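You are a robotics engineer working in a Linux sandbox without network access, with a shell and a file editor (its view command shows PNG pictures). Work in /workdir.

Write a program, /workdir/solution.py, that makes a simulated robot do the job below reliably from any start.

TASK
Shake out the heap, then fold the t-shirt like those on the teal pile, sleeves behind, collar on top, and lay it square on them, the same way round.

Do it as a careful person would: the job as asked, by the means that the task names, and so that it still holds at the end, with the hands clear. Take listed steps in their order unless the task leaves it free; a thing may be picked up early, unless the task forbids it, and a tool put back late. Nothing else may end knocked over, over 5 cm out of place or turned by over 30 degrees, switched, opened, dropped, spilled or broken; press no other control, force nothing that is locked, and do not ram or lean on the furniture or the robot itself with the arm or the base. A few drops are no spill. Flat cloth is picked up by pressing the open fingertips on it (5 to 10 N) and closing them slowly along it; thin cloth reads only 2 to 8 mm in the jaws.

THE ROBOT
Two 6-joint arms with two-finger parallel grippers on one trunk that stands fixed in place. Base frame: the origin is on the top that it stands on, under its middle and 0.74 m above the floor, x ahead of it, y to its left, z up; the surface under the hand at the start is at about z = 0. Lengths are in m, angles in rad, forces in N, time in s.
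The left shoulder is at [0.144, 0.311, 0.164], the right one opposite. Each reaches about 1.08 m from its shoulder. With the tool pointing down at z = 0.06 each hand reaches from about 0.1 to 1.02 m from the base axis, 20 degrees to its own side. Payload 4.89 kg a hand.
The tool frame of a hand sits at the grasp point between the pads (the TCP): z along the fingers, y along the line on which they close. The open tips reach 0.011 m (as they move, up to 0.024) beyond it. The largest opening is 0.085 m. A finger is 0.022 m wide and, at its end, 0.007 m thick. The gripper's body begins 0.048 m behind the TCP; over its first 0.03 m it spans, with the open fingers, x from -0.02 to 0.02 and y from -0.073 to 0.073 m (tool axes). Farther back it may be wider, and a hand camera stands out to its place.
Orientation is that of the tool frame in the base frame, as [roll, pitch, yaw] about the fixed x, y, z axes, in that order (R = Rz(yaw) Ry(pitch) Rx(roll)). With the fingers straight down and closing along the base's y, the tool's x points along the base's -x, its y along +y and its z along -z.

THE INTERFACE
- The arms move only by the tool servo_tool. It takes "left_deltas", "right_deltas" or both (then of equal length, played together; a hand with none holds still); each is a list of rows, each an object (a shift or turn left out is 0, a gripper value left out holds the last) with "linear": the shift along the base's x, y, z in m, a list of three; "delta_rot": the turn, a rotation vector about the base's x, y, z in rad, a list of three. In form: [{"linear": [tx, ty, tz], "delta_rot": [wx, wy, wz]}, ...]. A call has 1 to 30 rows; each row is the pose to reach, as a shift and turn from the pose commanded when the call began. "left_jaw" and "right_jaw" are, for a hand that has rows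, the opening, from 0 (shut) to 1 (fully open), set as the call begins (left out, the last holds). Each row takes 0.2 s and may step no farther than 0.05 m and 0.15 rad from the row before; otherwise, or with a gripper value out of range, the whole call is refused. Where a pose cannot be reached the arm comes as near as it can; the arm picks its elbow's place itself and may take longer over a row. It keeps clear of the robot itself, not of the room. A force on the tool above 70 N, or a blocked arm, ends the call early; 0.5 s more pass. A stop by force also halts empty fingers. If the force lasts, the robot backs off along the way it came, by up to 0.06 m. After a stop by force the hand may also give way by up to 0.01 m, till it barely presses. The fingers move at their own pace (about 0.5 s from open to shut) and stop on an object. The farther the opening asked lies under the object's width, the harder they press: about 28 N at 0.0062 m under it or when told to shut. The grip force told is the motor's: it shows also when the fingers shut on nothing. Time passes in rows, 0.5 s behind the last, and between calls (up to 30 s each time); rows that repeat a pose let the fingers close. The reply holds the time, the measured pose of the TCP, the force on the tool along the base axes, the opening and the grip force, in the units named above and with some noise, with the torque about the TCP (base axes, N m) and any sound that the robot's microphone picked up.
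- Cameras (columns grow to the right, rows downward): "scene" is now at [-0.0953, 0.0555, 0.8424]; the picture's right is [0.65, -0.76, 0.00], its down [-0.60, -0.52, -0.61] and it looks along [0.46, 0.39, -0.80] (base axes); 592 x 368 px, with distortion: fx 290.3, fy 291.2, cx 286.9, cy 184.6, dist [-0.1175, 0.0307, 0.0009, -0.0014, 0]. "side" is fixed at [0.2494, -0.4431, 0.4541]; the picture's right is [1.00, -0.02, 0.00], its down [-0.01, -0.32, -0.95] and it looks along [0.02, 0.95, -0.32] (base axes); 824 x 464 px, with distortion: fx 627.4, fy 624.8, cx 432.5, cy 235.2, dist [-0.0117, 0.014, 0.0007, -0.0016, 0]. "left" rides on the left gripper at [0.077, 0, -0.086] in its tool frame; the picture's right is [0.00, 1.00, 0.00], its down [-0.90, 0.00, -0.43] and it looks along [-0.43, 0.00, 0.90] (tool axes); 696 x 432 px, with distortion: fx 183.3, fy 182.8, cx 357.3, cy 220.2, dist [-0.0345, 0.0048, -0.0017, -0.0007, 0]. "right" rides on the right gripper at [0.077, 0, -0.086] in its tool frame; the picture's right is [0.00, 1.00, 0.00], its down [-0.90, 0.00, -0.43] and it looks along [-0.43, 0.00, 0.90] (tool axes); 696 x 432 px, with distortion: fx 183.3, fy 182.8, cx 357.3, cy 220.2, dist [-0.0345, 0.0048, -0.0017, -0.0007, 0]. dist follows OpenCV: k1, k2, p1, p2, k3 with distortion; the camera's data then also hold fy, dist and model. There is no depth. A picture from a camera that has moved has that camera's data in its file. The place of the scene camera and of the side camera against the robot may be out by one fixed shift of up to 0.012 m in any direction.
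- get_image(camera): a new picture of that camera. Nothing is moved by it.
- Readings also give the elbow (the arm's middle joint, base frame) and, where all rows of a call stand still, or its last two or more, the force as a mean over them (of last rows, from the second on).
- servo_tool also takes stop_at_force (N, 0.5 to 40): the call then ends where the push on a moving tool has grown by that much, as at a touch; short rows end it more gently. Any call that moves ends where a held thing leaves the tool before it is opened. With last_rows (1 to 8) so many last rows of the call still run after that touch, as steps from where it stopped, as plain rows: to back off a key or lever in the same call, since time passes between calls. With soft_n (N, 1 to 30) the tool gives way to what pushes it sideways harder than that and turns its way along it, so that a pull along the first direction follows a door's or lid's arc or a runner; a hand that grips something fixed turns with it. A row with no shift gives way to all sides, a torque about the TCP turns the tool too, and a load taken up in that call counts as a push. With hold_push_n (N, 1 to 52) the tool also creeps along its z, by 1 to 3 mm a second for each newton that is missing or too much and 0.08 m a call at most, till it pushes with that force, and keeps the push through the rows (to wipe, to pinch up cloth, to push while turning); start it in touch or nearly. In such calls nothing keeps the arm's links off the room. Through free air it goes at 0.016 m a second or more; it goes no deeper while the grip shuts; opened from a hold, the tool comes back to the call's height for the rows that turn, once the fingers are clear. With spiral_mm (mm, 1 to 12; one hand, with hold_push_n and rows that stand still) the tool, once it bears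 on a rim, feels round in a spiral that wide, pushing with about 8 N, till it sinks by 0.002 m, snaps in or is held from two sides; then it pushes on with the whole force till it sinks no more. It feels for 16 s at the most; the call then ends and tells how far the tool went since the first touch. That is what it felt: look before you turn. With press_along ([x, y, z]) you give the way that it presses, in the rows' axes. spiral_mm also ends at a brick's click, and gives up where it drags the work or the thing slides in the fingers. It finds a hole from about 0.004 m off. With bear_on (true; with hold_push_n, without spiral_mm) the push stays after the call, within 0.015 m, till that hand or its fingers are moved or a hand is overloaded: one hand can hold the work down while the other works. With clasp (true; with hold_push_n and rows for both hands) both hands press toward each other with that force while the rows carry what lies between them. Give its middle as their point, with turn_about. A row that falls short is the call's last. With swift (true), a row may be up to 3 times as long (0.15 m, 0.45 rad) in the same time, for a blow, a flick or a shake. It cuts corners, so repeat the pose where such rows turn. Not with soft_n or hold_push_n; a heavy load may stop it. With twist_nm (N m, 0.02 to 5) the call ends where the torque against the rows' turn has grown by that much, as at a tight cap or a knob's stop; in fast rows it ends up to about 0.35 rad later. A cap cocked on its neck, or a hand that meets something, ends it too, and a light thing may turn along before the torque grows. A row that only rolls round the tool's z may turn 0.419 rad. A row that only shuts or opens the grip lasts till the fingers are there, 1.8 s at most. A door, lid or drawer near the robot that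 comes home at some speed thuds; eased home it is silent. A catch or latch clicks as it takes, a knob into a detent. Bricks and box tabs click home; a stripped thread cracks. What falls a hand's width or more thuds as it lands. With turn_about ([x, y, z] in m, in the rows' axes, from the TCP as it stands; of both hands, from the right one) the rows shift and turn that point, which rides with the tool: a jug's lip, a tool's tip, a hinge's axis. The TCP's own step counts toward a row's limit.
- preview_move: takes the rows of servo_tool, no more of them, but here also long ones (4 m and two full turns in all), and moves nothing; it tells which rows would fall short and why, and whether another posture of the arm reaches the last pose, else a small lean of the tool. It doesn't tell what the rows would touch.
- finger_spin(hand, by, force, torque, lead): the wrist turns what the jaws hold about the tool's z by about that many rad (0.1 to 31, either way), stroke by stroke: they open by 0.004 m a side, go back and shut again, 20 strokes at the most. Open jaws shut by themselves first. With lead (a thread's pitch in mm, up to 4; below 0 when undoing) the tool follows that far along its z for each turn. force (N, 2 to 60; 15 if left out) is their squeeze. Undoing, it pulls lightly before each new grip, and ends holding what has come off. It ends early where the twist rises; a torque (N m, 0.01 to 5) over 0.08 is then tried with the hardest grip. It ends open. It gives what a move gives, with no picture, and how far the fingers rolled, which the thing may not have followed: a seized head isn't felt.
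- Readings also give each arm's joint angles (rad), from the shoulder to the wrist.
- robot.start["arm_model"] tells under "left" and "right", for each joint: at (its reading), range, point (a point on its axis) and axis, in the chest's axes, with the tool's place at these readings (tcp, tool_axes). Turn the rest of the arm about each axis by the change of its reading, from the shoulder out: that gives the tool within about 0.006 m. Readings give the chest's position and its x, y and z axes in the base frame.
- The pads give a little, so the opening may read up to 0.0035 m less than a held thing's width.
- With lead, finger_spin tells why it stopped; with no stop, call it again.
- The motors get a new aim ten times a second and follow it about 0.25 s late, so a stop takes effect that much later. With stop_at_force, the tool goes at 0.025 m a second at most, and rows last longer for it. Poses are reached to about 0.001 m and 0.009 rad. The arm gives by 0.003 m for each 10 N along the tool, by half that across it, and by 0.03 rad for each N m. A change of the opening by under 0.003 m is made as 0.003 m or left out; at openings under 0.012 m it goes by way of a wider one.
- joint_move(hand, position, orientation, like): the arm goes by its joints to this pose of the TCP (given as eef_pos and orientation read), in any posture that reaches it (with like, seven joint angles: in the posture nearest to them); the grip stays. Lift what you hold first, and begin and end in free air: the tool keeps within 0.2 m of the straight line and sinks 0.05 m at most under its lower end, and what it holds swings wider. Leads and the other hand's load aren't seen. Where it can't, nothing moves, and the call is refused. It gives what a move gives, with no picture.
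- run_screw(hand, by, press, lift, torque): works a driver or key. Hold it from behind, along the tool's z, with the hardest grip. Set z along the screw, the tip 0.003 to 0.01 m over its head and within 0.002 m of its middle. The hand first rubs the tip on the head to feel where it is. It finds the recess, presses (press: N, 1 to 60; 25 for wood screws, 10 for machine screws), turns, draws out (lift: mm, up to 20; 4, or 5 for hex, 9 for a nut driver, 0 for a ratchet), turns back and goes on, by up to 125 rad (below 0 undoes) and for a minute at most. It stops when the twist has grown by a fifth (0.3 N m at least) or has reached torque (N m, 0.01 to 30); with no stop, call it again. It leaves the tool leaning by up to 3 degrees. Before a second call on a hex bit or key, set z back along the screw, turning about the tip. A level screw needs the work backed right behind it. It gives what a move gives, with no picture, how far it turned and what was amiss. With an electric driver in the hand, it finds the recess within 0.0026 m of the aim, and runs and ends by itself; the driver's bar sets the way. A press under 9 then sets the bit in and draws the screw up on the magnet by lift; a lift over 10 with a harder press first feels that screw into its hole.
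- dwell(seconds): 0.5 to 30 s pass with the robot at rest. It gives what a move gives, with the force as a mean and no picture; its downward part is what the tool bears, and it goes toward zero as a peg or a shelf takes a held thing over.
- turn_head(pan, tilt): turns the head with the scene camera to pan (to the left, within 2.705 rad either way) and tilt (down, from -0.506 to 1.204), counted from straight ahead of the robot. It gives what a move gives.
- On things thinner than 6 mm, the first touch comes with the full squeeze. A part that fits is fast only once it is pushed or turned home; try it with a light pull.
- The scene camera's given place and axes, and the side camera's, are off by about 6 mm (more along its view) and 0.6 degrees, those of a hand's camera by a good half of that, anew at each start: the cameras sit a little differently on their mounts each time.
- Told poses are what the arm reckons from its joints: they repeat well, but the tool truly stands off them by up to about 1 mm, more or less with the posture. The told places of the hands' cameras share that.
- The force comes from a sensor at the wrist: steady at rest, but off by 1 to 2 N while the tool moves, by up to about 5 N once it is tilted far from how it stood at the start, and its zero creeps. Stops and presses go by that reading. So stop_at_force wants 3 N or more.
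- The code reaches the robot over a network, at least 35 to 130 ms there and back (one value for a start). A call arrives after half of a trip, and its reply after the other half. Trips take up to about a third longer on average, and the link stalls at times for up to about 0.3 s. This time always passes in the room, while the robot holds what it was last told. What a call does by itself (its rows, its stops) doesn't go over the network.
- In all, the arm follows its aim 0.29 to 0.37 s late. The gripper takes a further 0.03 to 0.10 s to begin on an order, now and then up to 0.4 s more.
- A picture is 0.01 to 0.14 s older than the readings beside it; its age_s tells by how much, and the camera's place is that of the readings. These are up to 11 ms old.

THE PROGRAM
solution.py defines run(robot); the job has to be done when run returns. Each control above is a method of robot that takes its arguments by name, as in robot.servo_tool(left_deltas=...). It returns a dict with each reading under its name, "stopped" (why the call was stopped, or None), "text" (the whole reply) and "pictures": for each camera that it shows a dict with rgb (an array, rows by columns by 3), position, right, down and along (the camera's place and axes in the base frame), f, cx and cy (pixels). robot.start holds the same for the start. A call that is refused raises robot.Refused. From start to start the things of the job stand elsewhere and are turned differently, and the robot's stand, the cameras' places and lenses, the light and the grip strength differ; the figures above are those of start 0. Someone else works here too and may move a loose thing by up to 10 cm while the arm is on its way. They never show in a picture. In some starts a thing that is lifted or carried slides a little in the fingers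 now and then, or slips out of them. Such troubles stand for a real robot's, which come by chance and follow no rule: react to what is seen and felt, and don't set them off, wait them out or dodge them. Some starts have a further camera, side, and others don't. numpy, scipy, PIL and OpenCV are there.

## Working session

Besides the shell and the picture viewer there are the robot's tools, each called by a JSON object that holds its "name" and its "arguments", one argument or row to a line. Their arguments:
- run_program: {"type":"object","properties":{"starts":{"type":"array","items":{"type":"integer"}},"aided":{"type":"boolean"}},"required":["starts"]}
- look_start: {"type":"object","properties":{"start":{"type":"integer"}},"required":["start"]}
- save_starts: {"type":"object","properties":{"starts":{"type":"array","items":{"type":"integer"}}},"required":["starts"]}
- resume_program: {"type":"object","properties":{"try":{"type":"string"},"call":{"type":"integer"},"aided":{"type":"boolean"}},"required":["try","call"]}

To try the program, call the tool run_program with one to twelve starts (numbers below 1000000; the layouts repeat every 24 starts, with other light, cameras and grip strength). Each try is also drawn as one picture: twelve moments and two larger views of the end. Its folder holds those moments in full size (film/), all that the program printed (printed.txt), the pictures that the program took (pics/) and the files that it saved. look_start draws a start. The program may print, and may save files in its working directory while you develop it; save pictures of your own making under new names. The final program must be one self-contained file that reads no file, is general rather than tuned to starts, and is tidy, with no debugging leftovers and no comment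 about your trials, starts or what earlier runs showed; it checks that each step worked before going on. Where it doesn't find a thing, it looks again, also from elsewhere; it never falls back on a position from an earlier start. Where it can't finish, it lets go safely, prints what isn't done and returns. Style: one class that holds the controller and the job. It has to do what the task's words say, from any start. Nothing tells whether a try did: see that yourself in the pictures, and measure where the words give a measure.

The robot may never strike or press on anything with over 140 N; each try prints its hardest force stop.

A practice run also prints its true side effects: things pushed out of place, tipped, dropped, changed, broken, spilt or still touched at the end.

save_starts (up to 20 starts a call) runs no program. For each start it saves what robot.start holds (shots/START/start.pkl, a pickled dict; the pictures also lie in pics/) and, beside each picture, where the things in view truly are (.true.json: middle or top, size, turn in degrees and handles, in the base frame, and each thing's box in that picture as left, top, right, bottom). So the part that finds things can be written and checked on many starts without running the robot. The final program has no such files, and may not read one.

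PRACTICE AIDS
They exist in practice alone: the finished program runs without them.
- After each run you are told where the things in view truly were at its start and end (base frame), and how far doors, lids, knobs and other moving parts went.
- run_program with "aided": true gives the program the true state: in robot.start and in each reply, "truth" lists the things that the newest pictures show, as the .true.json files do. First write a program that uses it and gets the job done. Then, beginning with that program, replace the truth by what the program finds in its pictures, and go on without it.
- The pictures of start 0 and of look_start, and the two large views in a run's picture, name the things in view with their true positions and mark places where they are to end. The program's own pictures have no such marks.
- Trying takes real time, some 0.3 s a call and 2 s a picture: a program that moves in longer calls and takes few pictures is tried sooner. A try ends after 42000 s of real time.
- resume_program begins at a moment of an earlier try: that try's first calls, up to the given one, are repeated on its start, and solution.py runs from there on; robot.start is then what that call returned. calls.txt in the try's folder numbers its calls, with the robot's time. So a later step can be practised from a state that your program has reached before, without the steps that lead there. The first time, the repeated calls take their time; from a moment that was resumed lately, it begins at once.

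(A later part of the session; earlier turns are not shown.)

View /workdir/view/a.png

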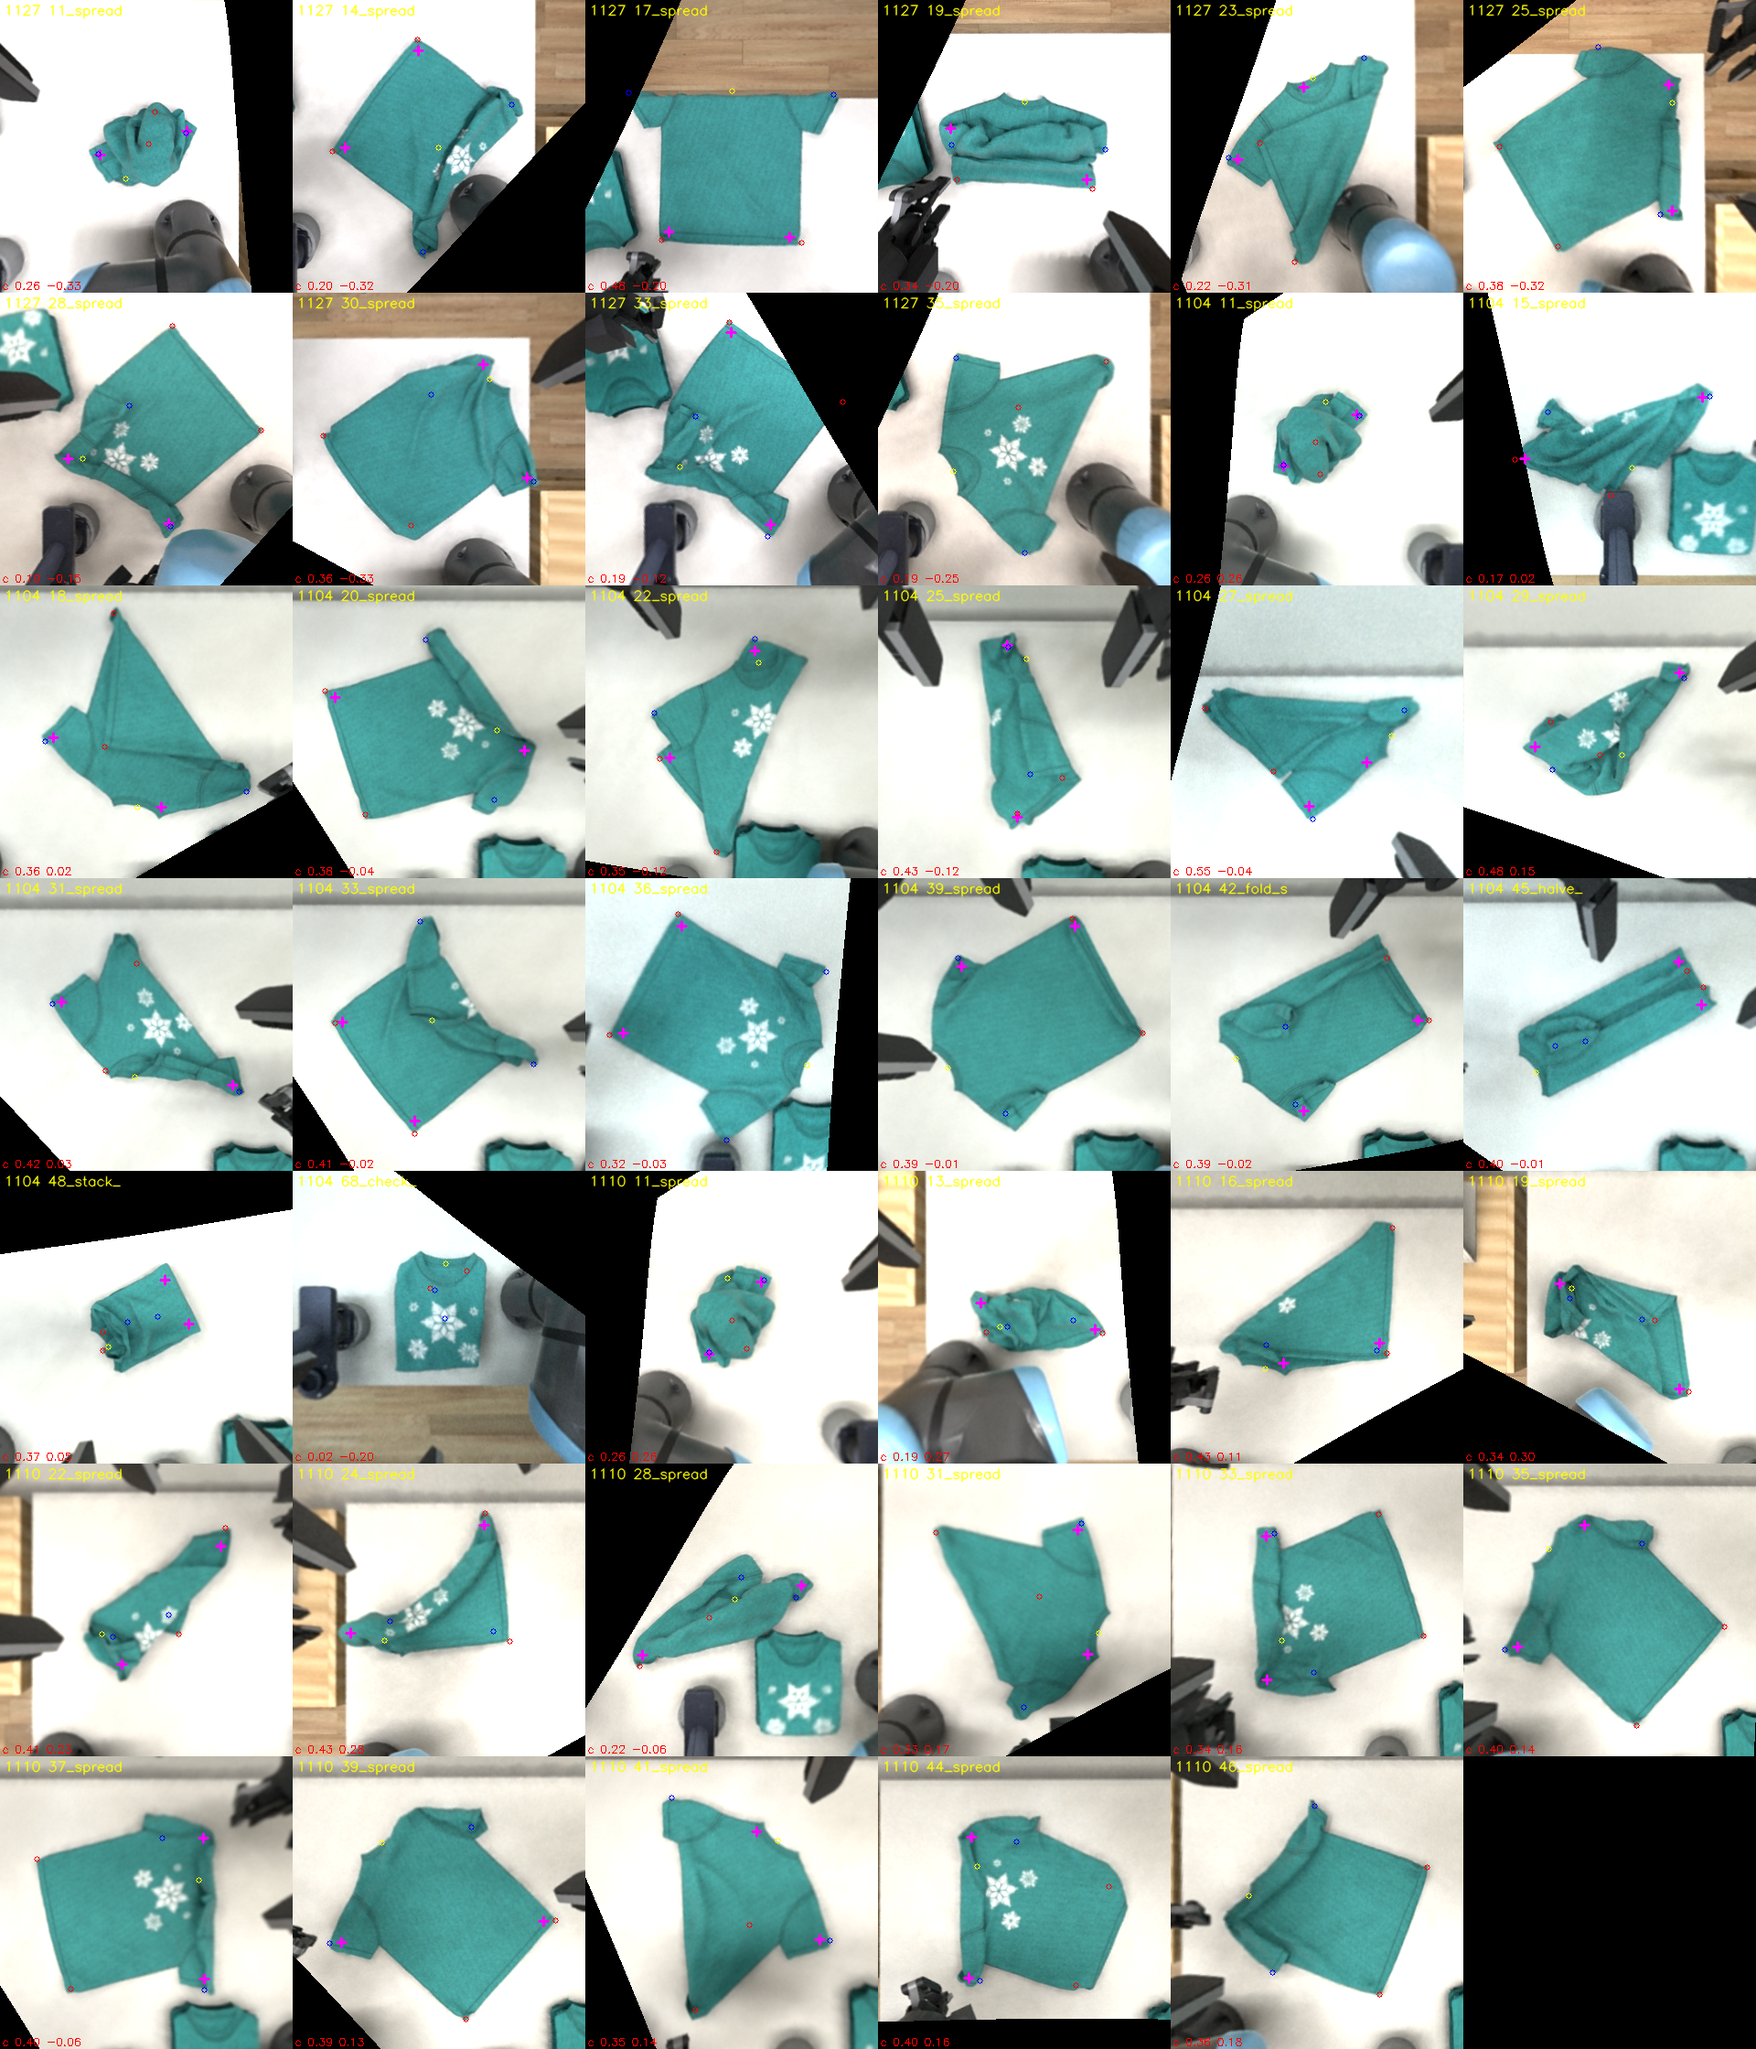

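```bash
cd /workdir && wc -l src/*.py && cat src/a_model.py src/b_see.py
```

```text
  191 src/a_model.py
  369 src/b_see.py
  226 src/c_move.py
  263 src/d_plan.py
  255 src/e_job.py
   95 src/z_dev.py
    8 src/zz_var.py
 1407 total
"""Shakes out a t-shirt, folds it like those on the pile and lays it square on them."""
from contextlib import suppress
from functools import partial

import cv2
import numpy as np
from scipy import ndimage, optimize, stats
from scipy.spatial.transform import Rotation

HANDS = ("left", "right")
OTHER = {"left": "right", "right": "left"}
SIDE = {"left": 1.0, "right": -1.0}
SHOULDER = np.array([0.06, 0.42, 0.164])    # where the left arm's first two axes meet
HOME = {hand: np.array([0.42, 0.45 * SIDE[hand], 0.4, 0, 0, 0]) for hand in HANDS}
TIP = 0.024                                 # from the TCP to the shut fingertips
HOVER = np.array([0, 0, 0.085, 0, 0, 0])    # from a pinch to the pose that it is approached from
CELL = 0.002                                # grid of the plan views
WIDTH = 0.315                               # the shirt's body lying flat
PACKET = 0.03                               # thickness of the folded shirt
INSET = 0.019                               # from an edge of the cloth to its pinch
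TOUCH = -0.002                              # height of the tips' pose where open fingers bear on cloth
FOOTINGS = (((0.06, 0.42), 0.075), ((0.06, -0.42), 0.075), ((0.0, 0.0), 0.06))  # the robot on the table
BEND = np.array([0.012, 0.005])             # cloth that a side fold takes up at the sleeve and at the hem
NARROWER = np.array([0.003, 0.027])         # than the pile there: folds spring open, and the hem must lie hidden
DRAG = 0.017                                # about how far shutting fingers draw the shirt toward them
SKEW = 0.025                                # turn of a laid packet toward the side that was folded first
SWERVE = 0.08                               # turn of a held packet for each rad that one hand leans ahead of the other

# Half of the flat shirt's outline, as (distance from the collar, distance from the centre line).
PATTERN = np.array([(0.008, 0), (0, 0.047), (0.115, 0.255), (0.185, 0.205), (0.175, 0.157), (0.44, 0.157), (0.44, 0)])

# How the shirt hangs from two hands, as (distance between them when it is taut, length that hangs down).
BY_CUFFS, BY_CORNERS, BY_SHOULDERS = (0.39, 0.34), (0.3, 0.44), (0.13, 0.44)

# Ways up and down for hanging cloth, as (distance along the way, height).
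LIFT_BY_HEM = ((0, TOUCH), (0.05, 0.16), (0.11, 0.33), (0.15, 0.49))
LIFT_BY_FOLD = ((0, TOUCH), (0.035, 0.08), (0.1, 0.16), (0.17, 0.245), (0.18, 0.32))
LAY_BY_HEM = ((-0.47, 0.49), (-0.47, 0.43), (-0.33, 0.27), (-0.235, 0.185), (-0.14, 0.10), (-0.04, 0.03), (0, 0.012))
LAY_BY_FOLD = ((-0.223, 0.28), (-0.218, 0.215), (-0.166, 0.158), (-0.1, 0.099), (-0.042, 0.061), (0, 0.04))

# Spots of the print on a folded shirt, from its middle toward the collar and to the left.
PRINT_SPOTS = np.array([(-0.03, 0), (-0.075, 0.045), (-0.075, -0.045), (-0.01, 0.045), (-0.01, -0.045)])


class ShirtFolder:
    """A hand's pose is [x, y, z, yaw, lean_x, lean_y]: the place of its fingertips, its turn
    about the vertical, and the direction and angle in which the wrist leans over."""

    def __init__(self, robot):
        self.robot = robot
        self.state = robot.start
        self.table = None
        self.pile = None
        self.mounts = {}
        self.place = None       # where the shirt is folded, as (middle, heading of its hem)
        self.shirt = None       # where it should lie now, in the same form
        self.paths = None       # of the hands, while they hold cloth

    # ---------------------------------------------------------------- geometry

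    @staticmethod
    def unit(angle):
        return np.stack([np.cos(angle), np.sin(angle)], -1)

    @staticmethod
    def angle(vector):
        return np.arctan2(vector[..., 1], vector[..., 0])

    @staticmethod
    def wrap(angle):
        return (angle + np.pi) % (2 * np.pi) - np.pi

    def axes(self, heading):
        """Rows: the direction of a heading and the direction to its left."""
        return np.stack([self.unit(heading), self.unit(heading + np.pi / 2)], -2)

    @staticmethod
    def to_segment(points, a, b):
        a, d = np.asarray(a, float), np.subtract(b, a)
        t = np.clip(((points - a) * d).sum(-1) / (d * d).sum(-1), 0, 1)
        return np.linalg.norm(points - a - t[..., None] * d, axis=-1)

    def to_box(self, points, box):
        """Distance in plan from a box (centre, heading, size); negative inside."""
        d = np.abs((points[..., :2] - box["centre"]) @ self.axes(box["heading"]).T) - box["size"] / 2
        return np.linalg.norm(np.maximum(d, 0), axis=-1) + np.minimum(d.max(-1), 0)

    # ---------------------------------------------------------------- model of the robot

    @staticmethod
    def frame(poses):
        """TCP and tool axes (as columns) of poses."""
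        flat = poses.reshape(-1, 6)
        c, s, o = np.cos(flat[:, 3]), np.sin(flat[:, 3]), np.zeros(len(flat))
        upright = np.stack([-c, -s, o, -s, c, o, o, o, o - 1], -1).reshape(-1, 3, 3)
        lean = Rotation.from_rotvec(np.stack([-flat[:, 5], flat[:, 4], o], -1)).as_matrix()
        rot = (lean @ upright).reshape(poses.shape[:-1] + (3, 3))
        return poses[..., :3] - TIP * rot[..., 2], rot

    def pose(self, hand):
        rot = Rotation.from_euler("xyz", self.state[hand + "_orientation"]).as_matrix()
        up = -rot[:, 2]
        lean = up[:2] / np.sinc(np.arccos(min(up[2], 1.0)) / np.pi)
        upright = Rotation.from_rotvec([lean[1], -lean[0], 0]).as_matrix() @ rot
        joints = self.state[hand + "_joint angles"]
        near = SIDE[hand] * (joints[-1] - joints[0])
        yaw = near + self.wrap(self.angle(-upright[:2, 0]) - near)
        return np.r_[self.state[hand + "_eef_pos"] + TIP * rot[:, 2], yaw, lean]

    RADII = np.array([0.062] * 2 + [0.05] * 4 + [0.062] * 3 + [0.042] * 4 + [0.045] * 8
                     + [0.032, 0.032, 0.028, 0.028, 0.025, 0.02, 0.02], "f4")

    def arm(self, hand, poses):
        """Joint angles, the wrist's distance from the base axis, and spheres that fill the arm:
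        0-1 shoulder, 2-5 upper arm, 6-8 elbow, 9-12 forearm, 13-16 wrist, 17-27 hand."""
        mirror = np.array([1, SIDE[hand], 1])
        tcp, rot = self.frame(poses)
        tcp, x, y, z = tcp * mirror, rot[..., 0] * mirror, rot[..., 1] * mirror * SIDE[hand], rot[..., 2] * mirror
        wrist = tcp - 0.242 * z
        radius = np.linalg.norm((wrist - SHOULDER)[..., :2], axis=-1)
        azimuth = self.angle(wrist - SHOULDER) + np.arcsin(np.minimum(0.134 / radius, 1))
        u = np.stack([np.cos(azimuth), np.sin(azimuth), 0 * azimuth], -1)
        v = np.stack([-u[..., 1], u[..., 0], u[..., 2]], -1)
        a = np.cross(z, v)
        a /= np.maximum(np.linalg.norm(a, axis=-1, keepdims=True), 1e-6)
        joint = wrist - 0.1 * a
        out, rise = ((joint - SHOULDER) * u).sum(-1), joint[..., 2] - SHOULDER[2]
        stretch = np.hypot(out, rise)
        q3 = np.arccos(np.clip((stretch ** 2 - 0.425 ** 2 - 0.392 ** 2) / (2 * 0.425 * 0.392), -1, 1))
        q2 = np.arctan2(out, rise) - np.arctan2(0.392 * np.sin(q3), 0.425 + 0.392 * np.cos(q3))
        q5 = np.arccos(np.clip((z * v).sum(-1), -1, 1))
        near = SIDE[hand] * poses[..., 3] - azimuth
        q6 = near + self.wrap(np.arctan2(-(a * y).sum(-1), -(a * x).sum(-1)) - near)
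        upper = 0.425 * (np.sin(q2)[..., None] * u + np.cos(q2)[..., None] * [0, 0, 1])
        elbow, knuckle = SHOULDER + upper, joint + 0.134 * v
        spheres = [SHOULDER - k * v for k in (0.08, 0.145)]
        spheres += [SHOULDER + k * upper - 0.138 * v for k in (0.2, 0.4, 0.6, 0.8)]
        spheres += [elbow - k * v for k in (0.145, 0.08, 0.02)]
        spheres += [elbow + k * (knuckle - elbow) - 0.007 * v for k in (0.2, 0.4, 0.6, 0.8)]
        spheres += [knuckle - k * v for k in (-0.01, 0.06)] + [joint + k * a for k in (-0.015, 0.045)]
        spheres += [tcp - k * z for k in (0.255, 0.2, 0.15, 0.105)]
        spheres += [tcp - 0.07 * z + k * y for k in (-0.035, 0.035)]
        spheres += [tcp - 0.097 * z + 0.078 * x + k * y for k in (-0.012, 0.012)] + [tcp - 0.1 * z - 0.05 * x]
        spheres += [tcp - 0.025 * z + k * y for k in (-0.04, 0.04)]
        joints = {"q1": -azimuth, "q2": q2, "q3": q3, "q5": q5, "q6": q6, "radius": radius, "stretch": stretch}
        return joints, np.stack(spheres, -2) * mirror

    def gap(self, first, a, second, b):
        """Least gap between the spheres a of one set and the spheres b of another."""
        p, q = first[..., a, :], second[..., b, :]
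        square = (p * p).sum(-1)[..., :, None] + (q * q).sum(-1)[..., None, :] - 2 * p @ np.swapaxes(q, -1, -2)
        return (np.sqrt(np.maximum(square, 0)) - self.RADII[a, None] - self.RADII[b]).min((-1, -2))

    def slack(self, hand, poses):
        """How far poses keep from the arm's limits, the robot's body and the room; and the spheres."""
        q, s = self.arm(hand, poses)
        r, part = self.RADII, np.s_
        base = np.array([[0.06, 0.42 * SIDE[hand], 0], [0.06, 0.42 * SIDE[hand], 0.17]])
        limits = [0.2 * (2.9 - abs(q["q1"])), 0.2 * (q["q2"] + 1.55), 0.2 * (2.76 - q["q3"]),
                  0.1 * (1.3 - abs(q["q5"] - np.pi / 2)), 0.2 * (3.0 - abs(q["q6"])),
                  q["radius"] - 0.16, 0.812 - q["stretch"],
                  (self.to_segment(s[..., 13:, :], *base) - r[13:]).min(-1) - 0.105,
                  self.gap(s, part[17:], s, part[:2]) - 0.025, self.gap(s, part[17:], s, part[2:6]) - 0.07,
                  self.gap(s, part[13:17], s, part[:6]) - 0.034,
                  (self.to_segment(s, [0.008, 0, 0], [-0.17, 0, 0.83]) - r).min(-1) - 0.035,
                  (self.to_segment(s[..., 13:, :], [-0.03, 0, 0.06], [0.03, 0, 0.06]) - r[13:]).min(-1) - 0.045,
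                  (s[..., 9:26, 2] - r[9:26]).min(-1) + 0.003]
        hanging = s[..., :9, :] - poses[..., None, :3]
        hanging[..., 2] = np.maximum(hanging[..., 2], 0)
        limits.append((np.linalg.norm(hanging, axis=-1) - r[:9]).min(-1) - 0.03)
        if self.table:
            for normal, offset, wall in self.table:
                beyond = s[..., :2] @ normal + r - offset
                room = -0.015 - beyond if wall else np.maximum(0.18 - beyond, s[..., 2] - r - 0.33)
                limits.append(room[..., 6:].min(-1))
        if self.pile:
            over = s[..., 13:26, 2] - self.pile["top"]
            beside = np.maximum(self.to_box(s[..., 13:26, :], self.pile), 0)
            limits.append((np.hypot(beside, np.maximum(over, 0)) - r[13:26]).min(-1) - 0.005)
            limits.append(np.maximum(self.to_box(poses, self.pile) - 0.04, 5 * (poses[..., 2] - self.pile["top"]) + 0.04))
        return np.min(limits, 0), s

    def apart(self, first, second):
        """The same for the two arms against each other."""
        return np.min([self.gap(first, np.s_[:21], second, np.s_[:]) - 0.034, self.gap(first, np.s_[21:], second, np.s_[:21]) - 0.034,
                       2 * self.gap(first, np.s_[21:], second, np.s_[21:]) - 0.016], 0)

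    @staticmethod
    def strain(slack):
        """Cost of a slack: small in the last 2.5 cm, steep beyond the limit."""
        return 0.5 * np.clip(1 - slack / 0.025, 0, 1) ** 2 + np.where(slack < 0, 3 - 400 * slack, 0)

    # ---------------------------------------------------------------- pictures

    @staticmethod
    def project(picture, points):
        """Pixel of each point, and whether it lies in the picture."""
        d = points - picture["position"]
        depth = d @ picture["along"]
        x, y = (d @ picture[k] / np.maximum(depth, 1e-3) for k in ("right", "down"))
        k1, k2, p1, p2, k3 = picture.get("dist", np.zeros(5))
        r2 = x * x + y * y
        radial = 1 + r2 * (k1 + r2 * (k2 + r2 * k3))
        u = picture["f"] * (x * radial + 2 * p1 * x * y + p2 * (r2 + 2 * x * x)) + picture["cx"]
        v = picture.get("fy", picture["f"]) * (y * radial + p1 * (r2 + 2 * y * y) + 2 * p2 * x * y) + picture["cy"]
        rows, columns = picture["rgb"].shape[:2]
        inside = (depth > 0.01) & (r2 < 6) & (u > 1) & (u < columns - 2) & (v > 1) & (v < rows - 2)
        return np.where(inside, u, -1), np.where(inside, v, -1), inside

    @staticmethod
    def remount(picture, error):
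        """The picture with its camera shifted and turned a little, in the camera's own axes."""
        axes = np.array([picture[key] for key in ("right", "down", "along")])
        right, down, along = Rotation.from_rotvec(error[3:]).as_matrix() @ axes
        return dict(picture, position=picture["position"] + error[:3] @ axes, right=right, down=down, along=along)

    def hidden(self, eye, points, spheres, radii):
        """Whether a sphere stands between the eye (..., 3) and each of the points (n, 3)."""
        rays = points - eye[..., None, :]
        rays /= np.linalg.norm(rays, axis=-1, keepdims=True)
        centres = spheres - eye[..., None, :]
        tangent = np.sqrt(np.maximum((centres ** 2).sum(-1) - radii ** 2, 1e-6))
        return (rays @ np.swapaxes(centres, -1, -2) > tangent[..., None, :]).any(-1)

    def screens(self, hand, poses, own_camera):
        """Spheres and radii of an arm as far as it can block a view."""
        spheres, radii = self.arm(hand, poses)[1], self.RADII + 0.012
        radii[2:6] += 0.008
        tcp, rot = self.frame(poses)
        fingers = [tcp + z * rot[..., 2] + y * rot[..., 1] for z in (-0.02, -0.005, 0.008) for y in (-0.048, 0.048)]
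        base = [tcp * 0 + [0.06, 0.42 * SIDE[hand], z] for z in (0.02, 0.1, 0.17)]
        keep = np.r_[:23] if own_camera else np.r_[:28]
        if own_camera:
            radii[19:23] = 0.04, 0.04, 0.028, 0.028
        return (np.concatenate([spheres[..., keep, :], np.stack(fingers + base, -2)], -2),
                np.r_[radii[keep], [0.016] * 6, [0.08] * 3])

    def picture(self, camera):
        picture = dict(self.robot.get_image(camera=camera)["pictures"][camera])
        for key in ("position", "right", "down", "along"):
            picture[key] = np.asarray(picture[key], float)
        parts = [self.screens(hand, self.pose(hand), hand == camera) for hand in HANDS]
        pole = np.linspace([0.03, 0, 0.03], [-0.09, 0, 0.45], 9)
        picture["screens"] = (np.concatenate([parts[0][0], parts[1][0], pole]),
                              np.r_[parts[0][1], parts[1][1], [0.05] * 9])
        return self.remount(picture, self.mounts.get(camera, np.zeros(6)))

    def plan_view(self, picture, centre, reach, z=0.004, cell=CELL):
        """The picture redrawn on a level grid: its points, their colours, and which are in sight."""
        steps = np.arange(-reach, reach, cell)
        grid = np.stack(np.meshgrid(centre[0] + steps, centre[1] + steps, indexing="ij"), -1)
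        points = np.concatenate([grid, np.full(grid.shape[:2] + (1,), z)], -1)
        u, v, inside = self.project(picture, points)
        colours = cv2.remap(picture["rgb"].astype("f4"), u.astype("f4"), v.astype("f4"), cv2.INTER_LINEAR)
< truncated lines 264-327 >
...on_table(self, points):
        """How far points lie inside the table's edges."""
        return np.min([offset - points[..., :2] @ normal for normal, offset, _ in self.table], 0)

    def blobs(self, grid, mask, least):
        """The patches of a mask that cover at least that area, largest first."""
        labels, count = ndimage.label(mask)
        areas = np.bincount(labels.ravel())[1:] * (grid[1, 0, 0] - grid[0, 0, 0]) ** 2
        return [labels == k + 1 for k in np.argsort(-areas) if areas[k] >= least]

    @staticmethod
    def hull(mask):
        corners = cv2.convexHull(cv2.findNonZero(mask.astype("u1")))
        return cv2.fillConvexPoly(np.zeros(mask.shape, "u1"), corners, 1) > 0

    def box_round(self, points):
        """The least box round points."""
        heading = np.radians(cv2.minAreaRect((points * 1000).astype("f4"))[2])
        local = points @ self.axes(heading).T
        low, high = local.min(0), local.max(0)
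        return {"centre": (low + high) / 2 @ self.axes(heading), "heading": heading, "size": high - low + CELL}

    def fit_box(self, points, heading, span=(0.12, 0.75)):
        """A box round points, lined up with their sides over a span of their length."""
        for _ in range(3):
            along, across = (points @ self.axes(heading).T).T
            middle, stations = (along.min() + along.max()) / 2, along.min() + np.ptp(along) * np.linspace(*span, 12)
            edges = np.array([np.percentile(across[abs(along - s) < 0.006], (0, 100)) for s in stations])
            slope, offset = np.polyfit(stations - middle, edges.mean(1), 1)
            centre, heading = np.array([middle, offset]) @ self.axes(heading), heading + slope
        return {"centre": centre, "heading": heading, "size": np.array([np.ptp(along), np.ptp(edges, axis=1).mean()])}

    def find_things(self, pictures):
        """Rough places of the pile, which is square and shows its print, and of the heap."""
        votes, looks = 0, 0
        for picture in pictures:
            grid, colours, seen = self.plan_view(picture, (0.3, 0), 1.1, 0.03, 0.005)
            votes, looks = votes + self.teal(colours, seen), looks + seen
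        cloth = ndimage.binary_closing((votes > 0.45 * looks) & (self.on_table(grid) > -0.02))
        found = []
        for blob in self.blobs(grid, cloth, 0.003):
            filled = ndimage.binary_fill_holes(blob)
            box = self.box_round(grid[filled])
            likeness = filled.sum() * 0.005 ** 2 / box["size"].prod() + 2 * (1 - blob.sum() / filled.sum())
            found.append((likeness - 4 * abs(box["size"] - 0.21).max(), box["centre"]))
        found.sort(key=lambda item: -item[0])
        return [centre for _, centre in found]

    def measure_pile(self, picture, centre, top):
        """The pile as a box that heads toward its collar, which lies away from the print."""
        grid, colours, seen = self.plan_view(picture, centre, 0.26, top - 0.005)
        cloth = ndimage.binary_opening(self.teal(colours, seen), iterations=2)
        blobs = self.blobs(grid, cloth, 0.015)
        if not blobs:
            return None
        blob = min(blobs, key=lambda b: np.linalg.norm(grid[b].mean(0) - centre))
        whole = self.hull(blob)
        box = self.box_round(grid[whole])
        printed = ndimage.binary_erosion(whole, iterations=8) & seen & ~cloth
        if printed.sum() < 100 or box["size"].max() > 0.3 or (ndimage.binary_dilation(whole) & ~seen).sum() > 400:
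            return None
        away = self.angle(box["centre"] - grid[printed].mean(0))
        heading = away + self.wrap(4 * (box["heading"] - away)) / 4
        return dict(self.fit_box(grid[whole], heading), top=top, picture=picture)

    def find_print(self, picture, z):
        """The spots of the pile's print, where a picture shows them on a level, and how well, up to 1."""
        def patch(source, spot, reach, level):
            _, colours, seen = self.plan_view(source, spot, reach, level, 0.001)
            return cv2.GaussianBlur(colours[..., 0], (0, 0), 2), seen
        spots = self.pile["centre"] + PRINT_SPOTS @ self.axes(self.pile["heading"])
        found, scores = [], []
        for spot in spots:
            wide, seen = patch(picture, spot, 0.0575, z)
            fit = cv2.matchTemplate(wide, patch(self.pile["picture"], spot, 0.0275, self.pile["top"])[0], cv2.TM_CCOEFF_NORMED)
            fit = cv2.resize(fit, None, fx=5, fy=5, interpolation=cv2.INTER_CUBIC)
            shift = np.unravel_index(fit.argmax(), fit.shape) - (np.array(fit.shape) - 1) / 2
            found.append(spot + 0.0002 * shift)
            scores.append(fit.max() * (seen.mean() > 0.9))
        return spots, np.array(found), np.array(scores)

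    def shows_print(self, picture, z, within):
        """Whether a picture shows most of the pile's print on a level, that near to where it was."""
        spots, found, scores = self.find_print(picture, z)
        return np.sum((scores > 0.65) & (np.linalg.norm(found - spots, axis=1) < within)) >= 3

    def aside(self, picture, shape):
        """How far the top shirt's shoulders lie left of the pile's, by its print and by what juts out of the outline."""
        *places, scores = self.find_print(picture, self.pile["top"] + PACKET)
        spots, found, outline = ((points - self.pile["centre"]) @ self.axes(self.pile["heading"]).T @ [1, 1j]
                                 for points in (*places, shape["points"]))
        good, across = scores > 0.65, outline.imag[abs(outline.real - 0.05) < 0.03]
        if good.sum() < 4:
            return 0.0
        fit = np.linalg.lstsq(np.vander(spots[good], 2), found[good], rcond=None)[0]
        return (np.polyval(fit, 0.07).imag + across.min() + across.max()) / 2

    def fit_mounts(self, views):
        """How the hand cameras truly sit, and the height of the pile, from views (hand, picture) of its print."""
        top, sightings = self.pile["top"], []
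        for hand, picture in views:
            spots, found, scores = self.find_print(picture, top)
            pixels = np.array(self.project(picture, np.c_[found, [top] * len(found)])[:2])
            sightings.append((HANDS.index(hand), picture, pixels, scores > 0.85))
        spread = np.r_[[0.0035, 0.0035, 0.005, 0.006, 0.006, 0.006] * 2, [0.03] * (1 + spots.size)]

        def misfit(x):
            x = x * spread
            points = np.c_[spots + x[13:].reshape(-1, 2), [top + x[12]] * len(spots)]
            errors = [(self.project(self.remount(picture, x[6 * k:6 * k + 6]), points)[:2] - pixels)[:, good].ravel()
                      for k, picture, pixels, good in sightings]
            return np.concatenate([*errors, 0.4 * x / spread])
        fit = optimize.least_squares(misfit, np.zeros(len(spread)), loss="soft_l1", f_scale=0.8)
        if abs(fit.x[:12]).max() > 4 or fit.fun.std() > 1:
            return None
        x = fit.x * spread
        return {"left": x[:6], "right": x[6:12]}, top + x[12]

    @staticmethod
    def shape(grid, mask):
        """The points of a mask, and how deep each lies within it."""
        return {"points": grid[mask], "depth": ndimage.distance_transform_edt(mask)[mask] * CELL - CELL / 2}

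    def outline(self, pictures, centre, z):
        """The shirt on the table, later pictures filling in what earlier ones hide:
        its shape, how much print shows, and where it runs out of sight."""
        cloth = seen = np.False_
        for picture in pictures:
            grid, colours, clear = self.plan_view(picture, centre, 0.42, z)
            clear &= self.on_table(grid) > -0.05
            teal, eye = self.teal(colours, clear), picture["position"]
            for level in np.linspace(0, self.pile["top"], 4):
                teal &= self.to_box(eye[:2] + (grid - eye[:2]) * (eye[2] - level) / (eye[2] - z), self.pile) > 0.008
            cloth, seen = cloth | (teal & ~seen), seen | clear
        blobs = self.blobs(grid, ndimage.binary_opening(cloth), 0.01)
        if not blobs:
            return None
        bridged = cv2.morphologyEx(blobs[0].astype("u1"), cv2.MORPH_CLOSE, cv2.getStructuringElement(cv2.MORPH_ELLIPSE, (13, 13)))
        whole = ndimage.binary_fill_holes(bridged)
        printed = whole & seen & ~cloth
        seen[[0, -1]], seen[:, [0, -1]] = False, False
        return dict(self.shape(grid, whole), print=printed.sum() * CELL ** 2, cut=grid[ndimage.binary_dilation(whole) & ~seen])

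    def outermost(self, shape, heading, inset=INSET):
        """The point farthest toward a heading that lies that far within the outline."""
        inner = shape["points"][shape["depth"] >= inset - CELL / 4]
        reach = inner @ self.unit(heading)
        return inner[reach > reach.max() - 0.0015].mean(0)

    def find_cuffs(self, shape):
        """The two right-angled corners that lie farthest apart, each as its pinch and outward heading."""
        points, rim = shape["points"][shape["depth"] < 0.03], shape["points"][shape["depth"] < CELL]
        distance = np.linalg.norm(rim[:, None] - points, axis=-1)
        small, large = ((distance < r).sum(1) * CELL ** 2 / (np.pi * r * r) for r in (0.013, 0.026))
        blunt = np.maximum(large - 0.31, 0) + np.maximum(large - small + 0.02, 0)
        score = np.linalg.norm(rim[:, None] - rim, axis=-1) - 0.12 * (blunt[:, None] + blunt)
        cuffs = []
        for k in np.unravel_index(score.argmax(), score.shape):
            heading = self.angle(rim[k] - points[distance[k] < 0.026].mean(0))
            cuffs.append((rim[k] - 0.024 * self.unit(heading), heading))
        return cuffs

    def find_hem(self, shape, expected):
        """The end of an outline that is most like the lower body: its heading, and how like, up to 1."""
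        def likeness(heading):
            local = shape["points"] @ self.axes(heading).T
            band = local[local[:, 0] > np.percentile(local[:, 0], 99) - 0.14, 1]
            inside = abs(band - np.median(band)) < WIDTH / 2
            return inside.sum() / (0.143 * WIDTH / CELL ** 2 + (~inside).sum())
        headings = np.arange(-np.pi, np.pi, 0.04)
        scores = np.array([likeness(heading) for heading in headings])
        peaks = scores == ndimage.maximum_filter1d(scores, 15, mode="wrap")
        best = np.where(peaks, scores + 0.1 * np.cos(headings - expected), -1).argmax()
        return headings[best], scores[best]

    def centre_line(self, shape, heading):
        """The flat shirt's middle, heading and length, from its side edges and the points of its collar."""
        for _ in range(2):
            local = shape["points"] @ self.axes(heading).T
            stations = np.percentile(local[:, 0], 99) - np.arange(0.05, 0.17, 0.02)
            edges = np.array([np.percentile(local[abs(local[:, 0] - s) < 0.005, 1], (0, 100)) for s in stations])
            lower = np.array([stations.mean(), np.median(edges.mean(1))]) @ self.axes(heading)
            heading += np.polyfit(stations, edges.mean(1), 1)[0]
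        local = (shape["points"] - lower) @ self.axes(heading).T
        tips = [local[np.where(abs(local[:, 1] - sign * 0.05) < 0.04, 0.2 * sign * local[:, 1] - local[:, 0], -1).argmax()]
                for sign in (1, -1)]
        neck = lower + np.mean(tips, 0) @ self.axes(heading)
        length = np.percentile(local[:, 0], 99.5) - np.mean(tips, 0)[0]
        heading = self.angle(lower - neck)
        return neck + length / 2 * self.unit(heading), heading, length

    def flatness(self, shape, neck, heading):
        """The area that an outline lacks of the flat shirt's trunk or has beyond the shirt, and its shorter sleeve's reach.

        A full shoulder counts as reach: the sleeve then lies on top, while one beneath rounds the shoulder off."""
        local = (shape["points"] - neck) @ self.axes(heading).T
        cells = np.clip(np.round(local / CELL).astype(int) + 200, 0, 499)
        found, pattern = np.zeros((2, 500, 500), "u1")
        found[cells[:, 0], cells[:, 1]] = 1
        for sign in (1, -1):
            cv2.fillPoly(pattern, [np.round(PATTERN * [1, sign] / CELL + 200).astype("i4")[:, ::-1]], 1)
        steps = (np.arange(500) - 200) * CELL
        trunk = pattern & (abs(steps) < WIDTH / 2) & (steps[:, None] < 0.4)
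        lacking = ndimage.binary_erosion(trunk, iterations=8) & ~ndimage.binary_dilation(found)
        beyond = found & ~ndimage.binary_dilation(pattern, iterations=10)
        reach = np.outer([1, -1], local[:, 1]) + np.maximum(0.085 - 0.7 * local[:, 0], 0)
        return (lacking.sum() + beyond.sum()) * CELL ** 2, reach.max(1).min()

    def find_end(self, shape, box):
        """Two pinches side by side at the end of the folded shirt that a box round it heads for."""
        axes = self.axes(box["heading"])
        local = (shape["points"] - box["centre"]) @ axes.T
        sides = np.array([1, -1]) * np.clip(box["size"][1] / 2 - 0.025, 0.052, 0.065)
        along = np.mean([local[abs(local[:, 1] - side) < 0.004, 0].max() for side in sides]) - INSET
        return box["centre"] + np.c_[[along] * 2, sides] @ axes

    def find_corners(self, shape, heading, splay=np.pi / 4):
        """The two outer corners at an end of an outline, each as its pinch and outward heading."""
        return [(self.outermost(shape, heading + a), heading + a) for a in (splay, -splay)]

    def drift(self, before, after, sign):
        """How much more than DRAG the shirt has slid toward a side between two pictures, as a line over its length."""
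        middle, axes = self.shirt[0], self.axes(self.shirt[1]) * [[1], [sign]]
        depths, clear = [], True
        for picture in (before, after):
            grid, colours, seen = self.plan_view(picture, middle, 0.32)
            cloth = self.teal(colours, seen)
            depths.append(ndimage.distance_transform_edt(cloth) - ndimage.distance_transform_edt(~cloth) - cloth + 0.5)
            clear &= ndimage.binary_erosion(seen, iterations=10)
        local = (grid - middle) @ axes.T
        rim = clear & (abs(depths[0]) < 1) & (abs(local + [0, 0.05]) < [0.25, 0.13]).all(-1) & (self.to_box(grid, self.pile) > 0.04)

        def misfit(x):
            shift = np.c_[[x[2]] * rim.sum(), DRAG / CELL + x[1] + x[0] * local[rim][:, 0] / 0.2] @ axes
            return np.r_[ndimage.map_coordinates(depths[1], (np.argwhere(rim) + shift).T, order=1), [1.5, 1, 1] * x]
        return optimize.least_squares(misfit, np.zeros(3), loss="soft_l1").x[:2] * CELL / [0.2, 1]

    def fold_edge(self, shape, middle, heading, stations):
        """How far the left edge of a shape lies from a centre line, at stations along that line."""
        local = (shape["points"] - middle) @ self.axes(heading).T
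        along = np.linspace(local[:, 0].min() + 0.08, local[:, 0].max() - 0.06, 12)
        edge = [local[abs(local[:, 0] - s) < 0.005, 1].max() for s in along]
        return np.polyval(tuple(stats.siegelslopes(edge, along)), stations)
```

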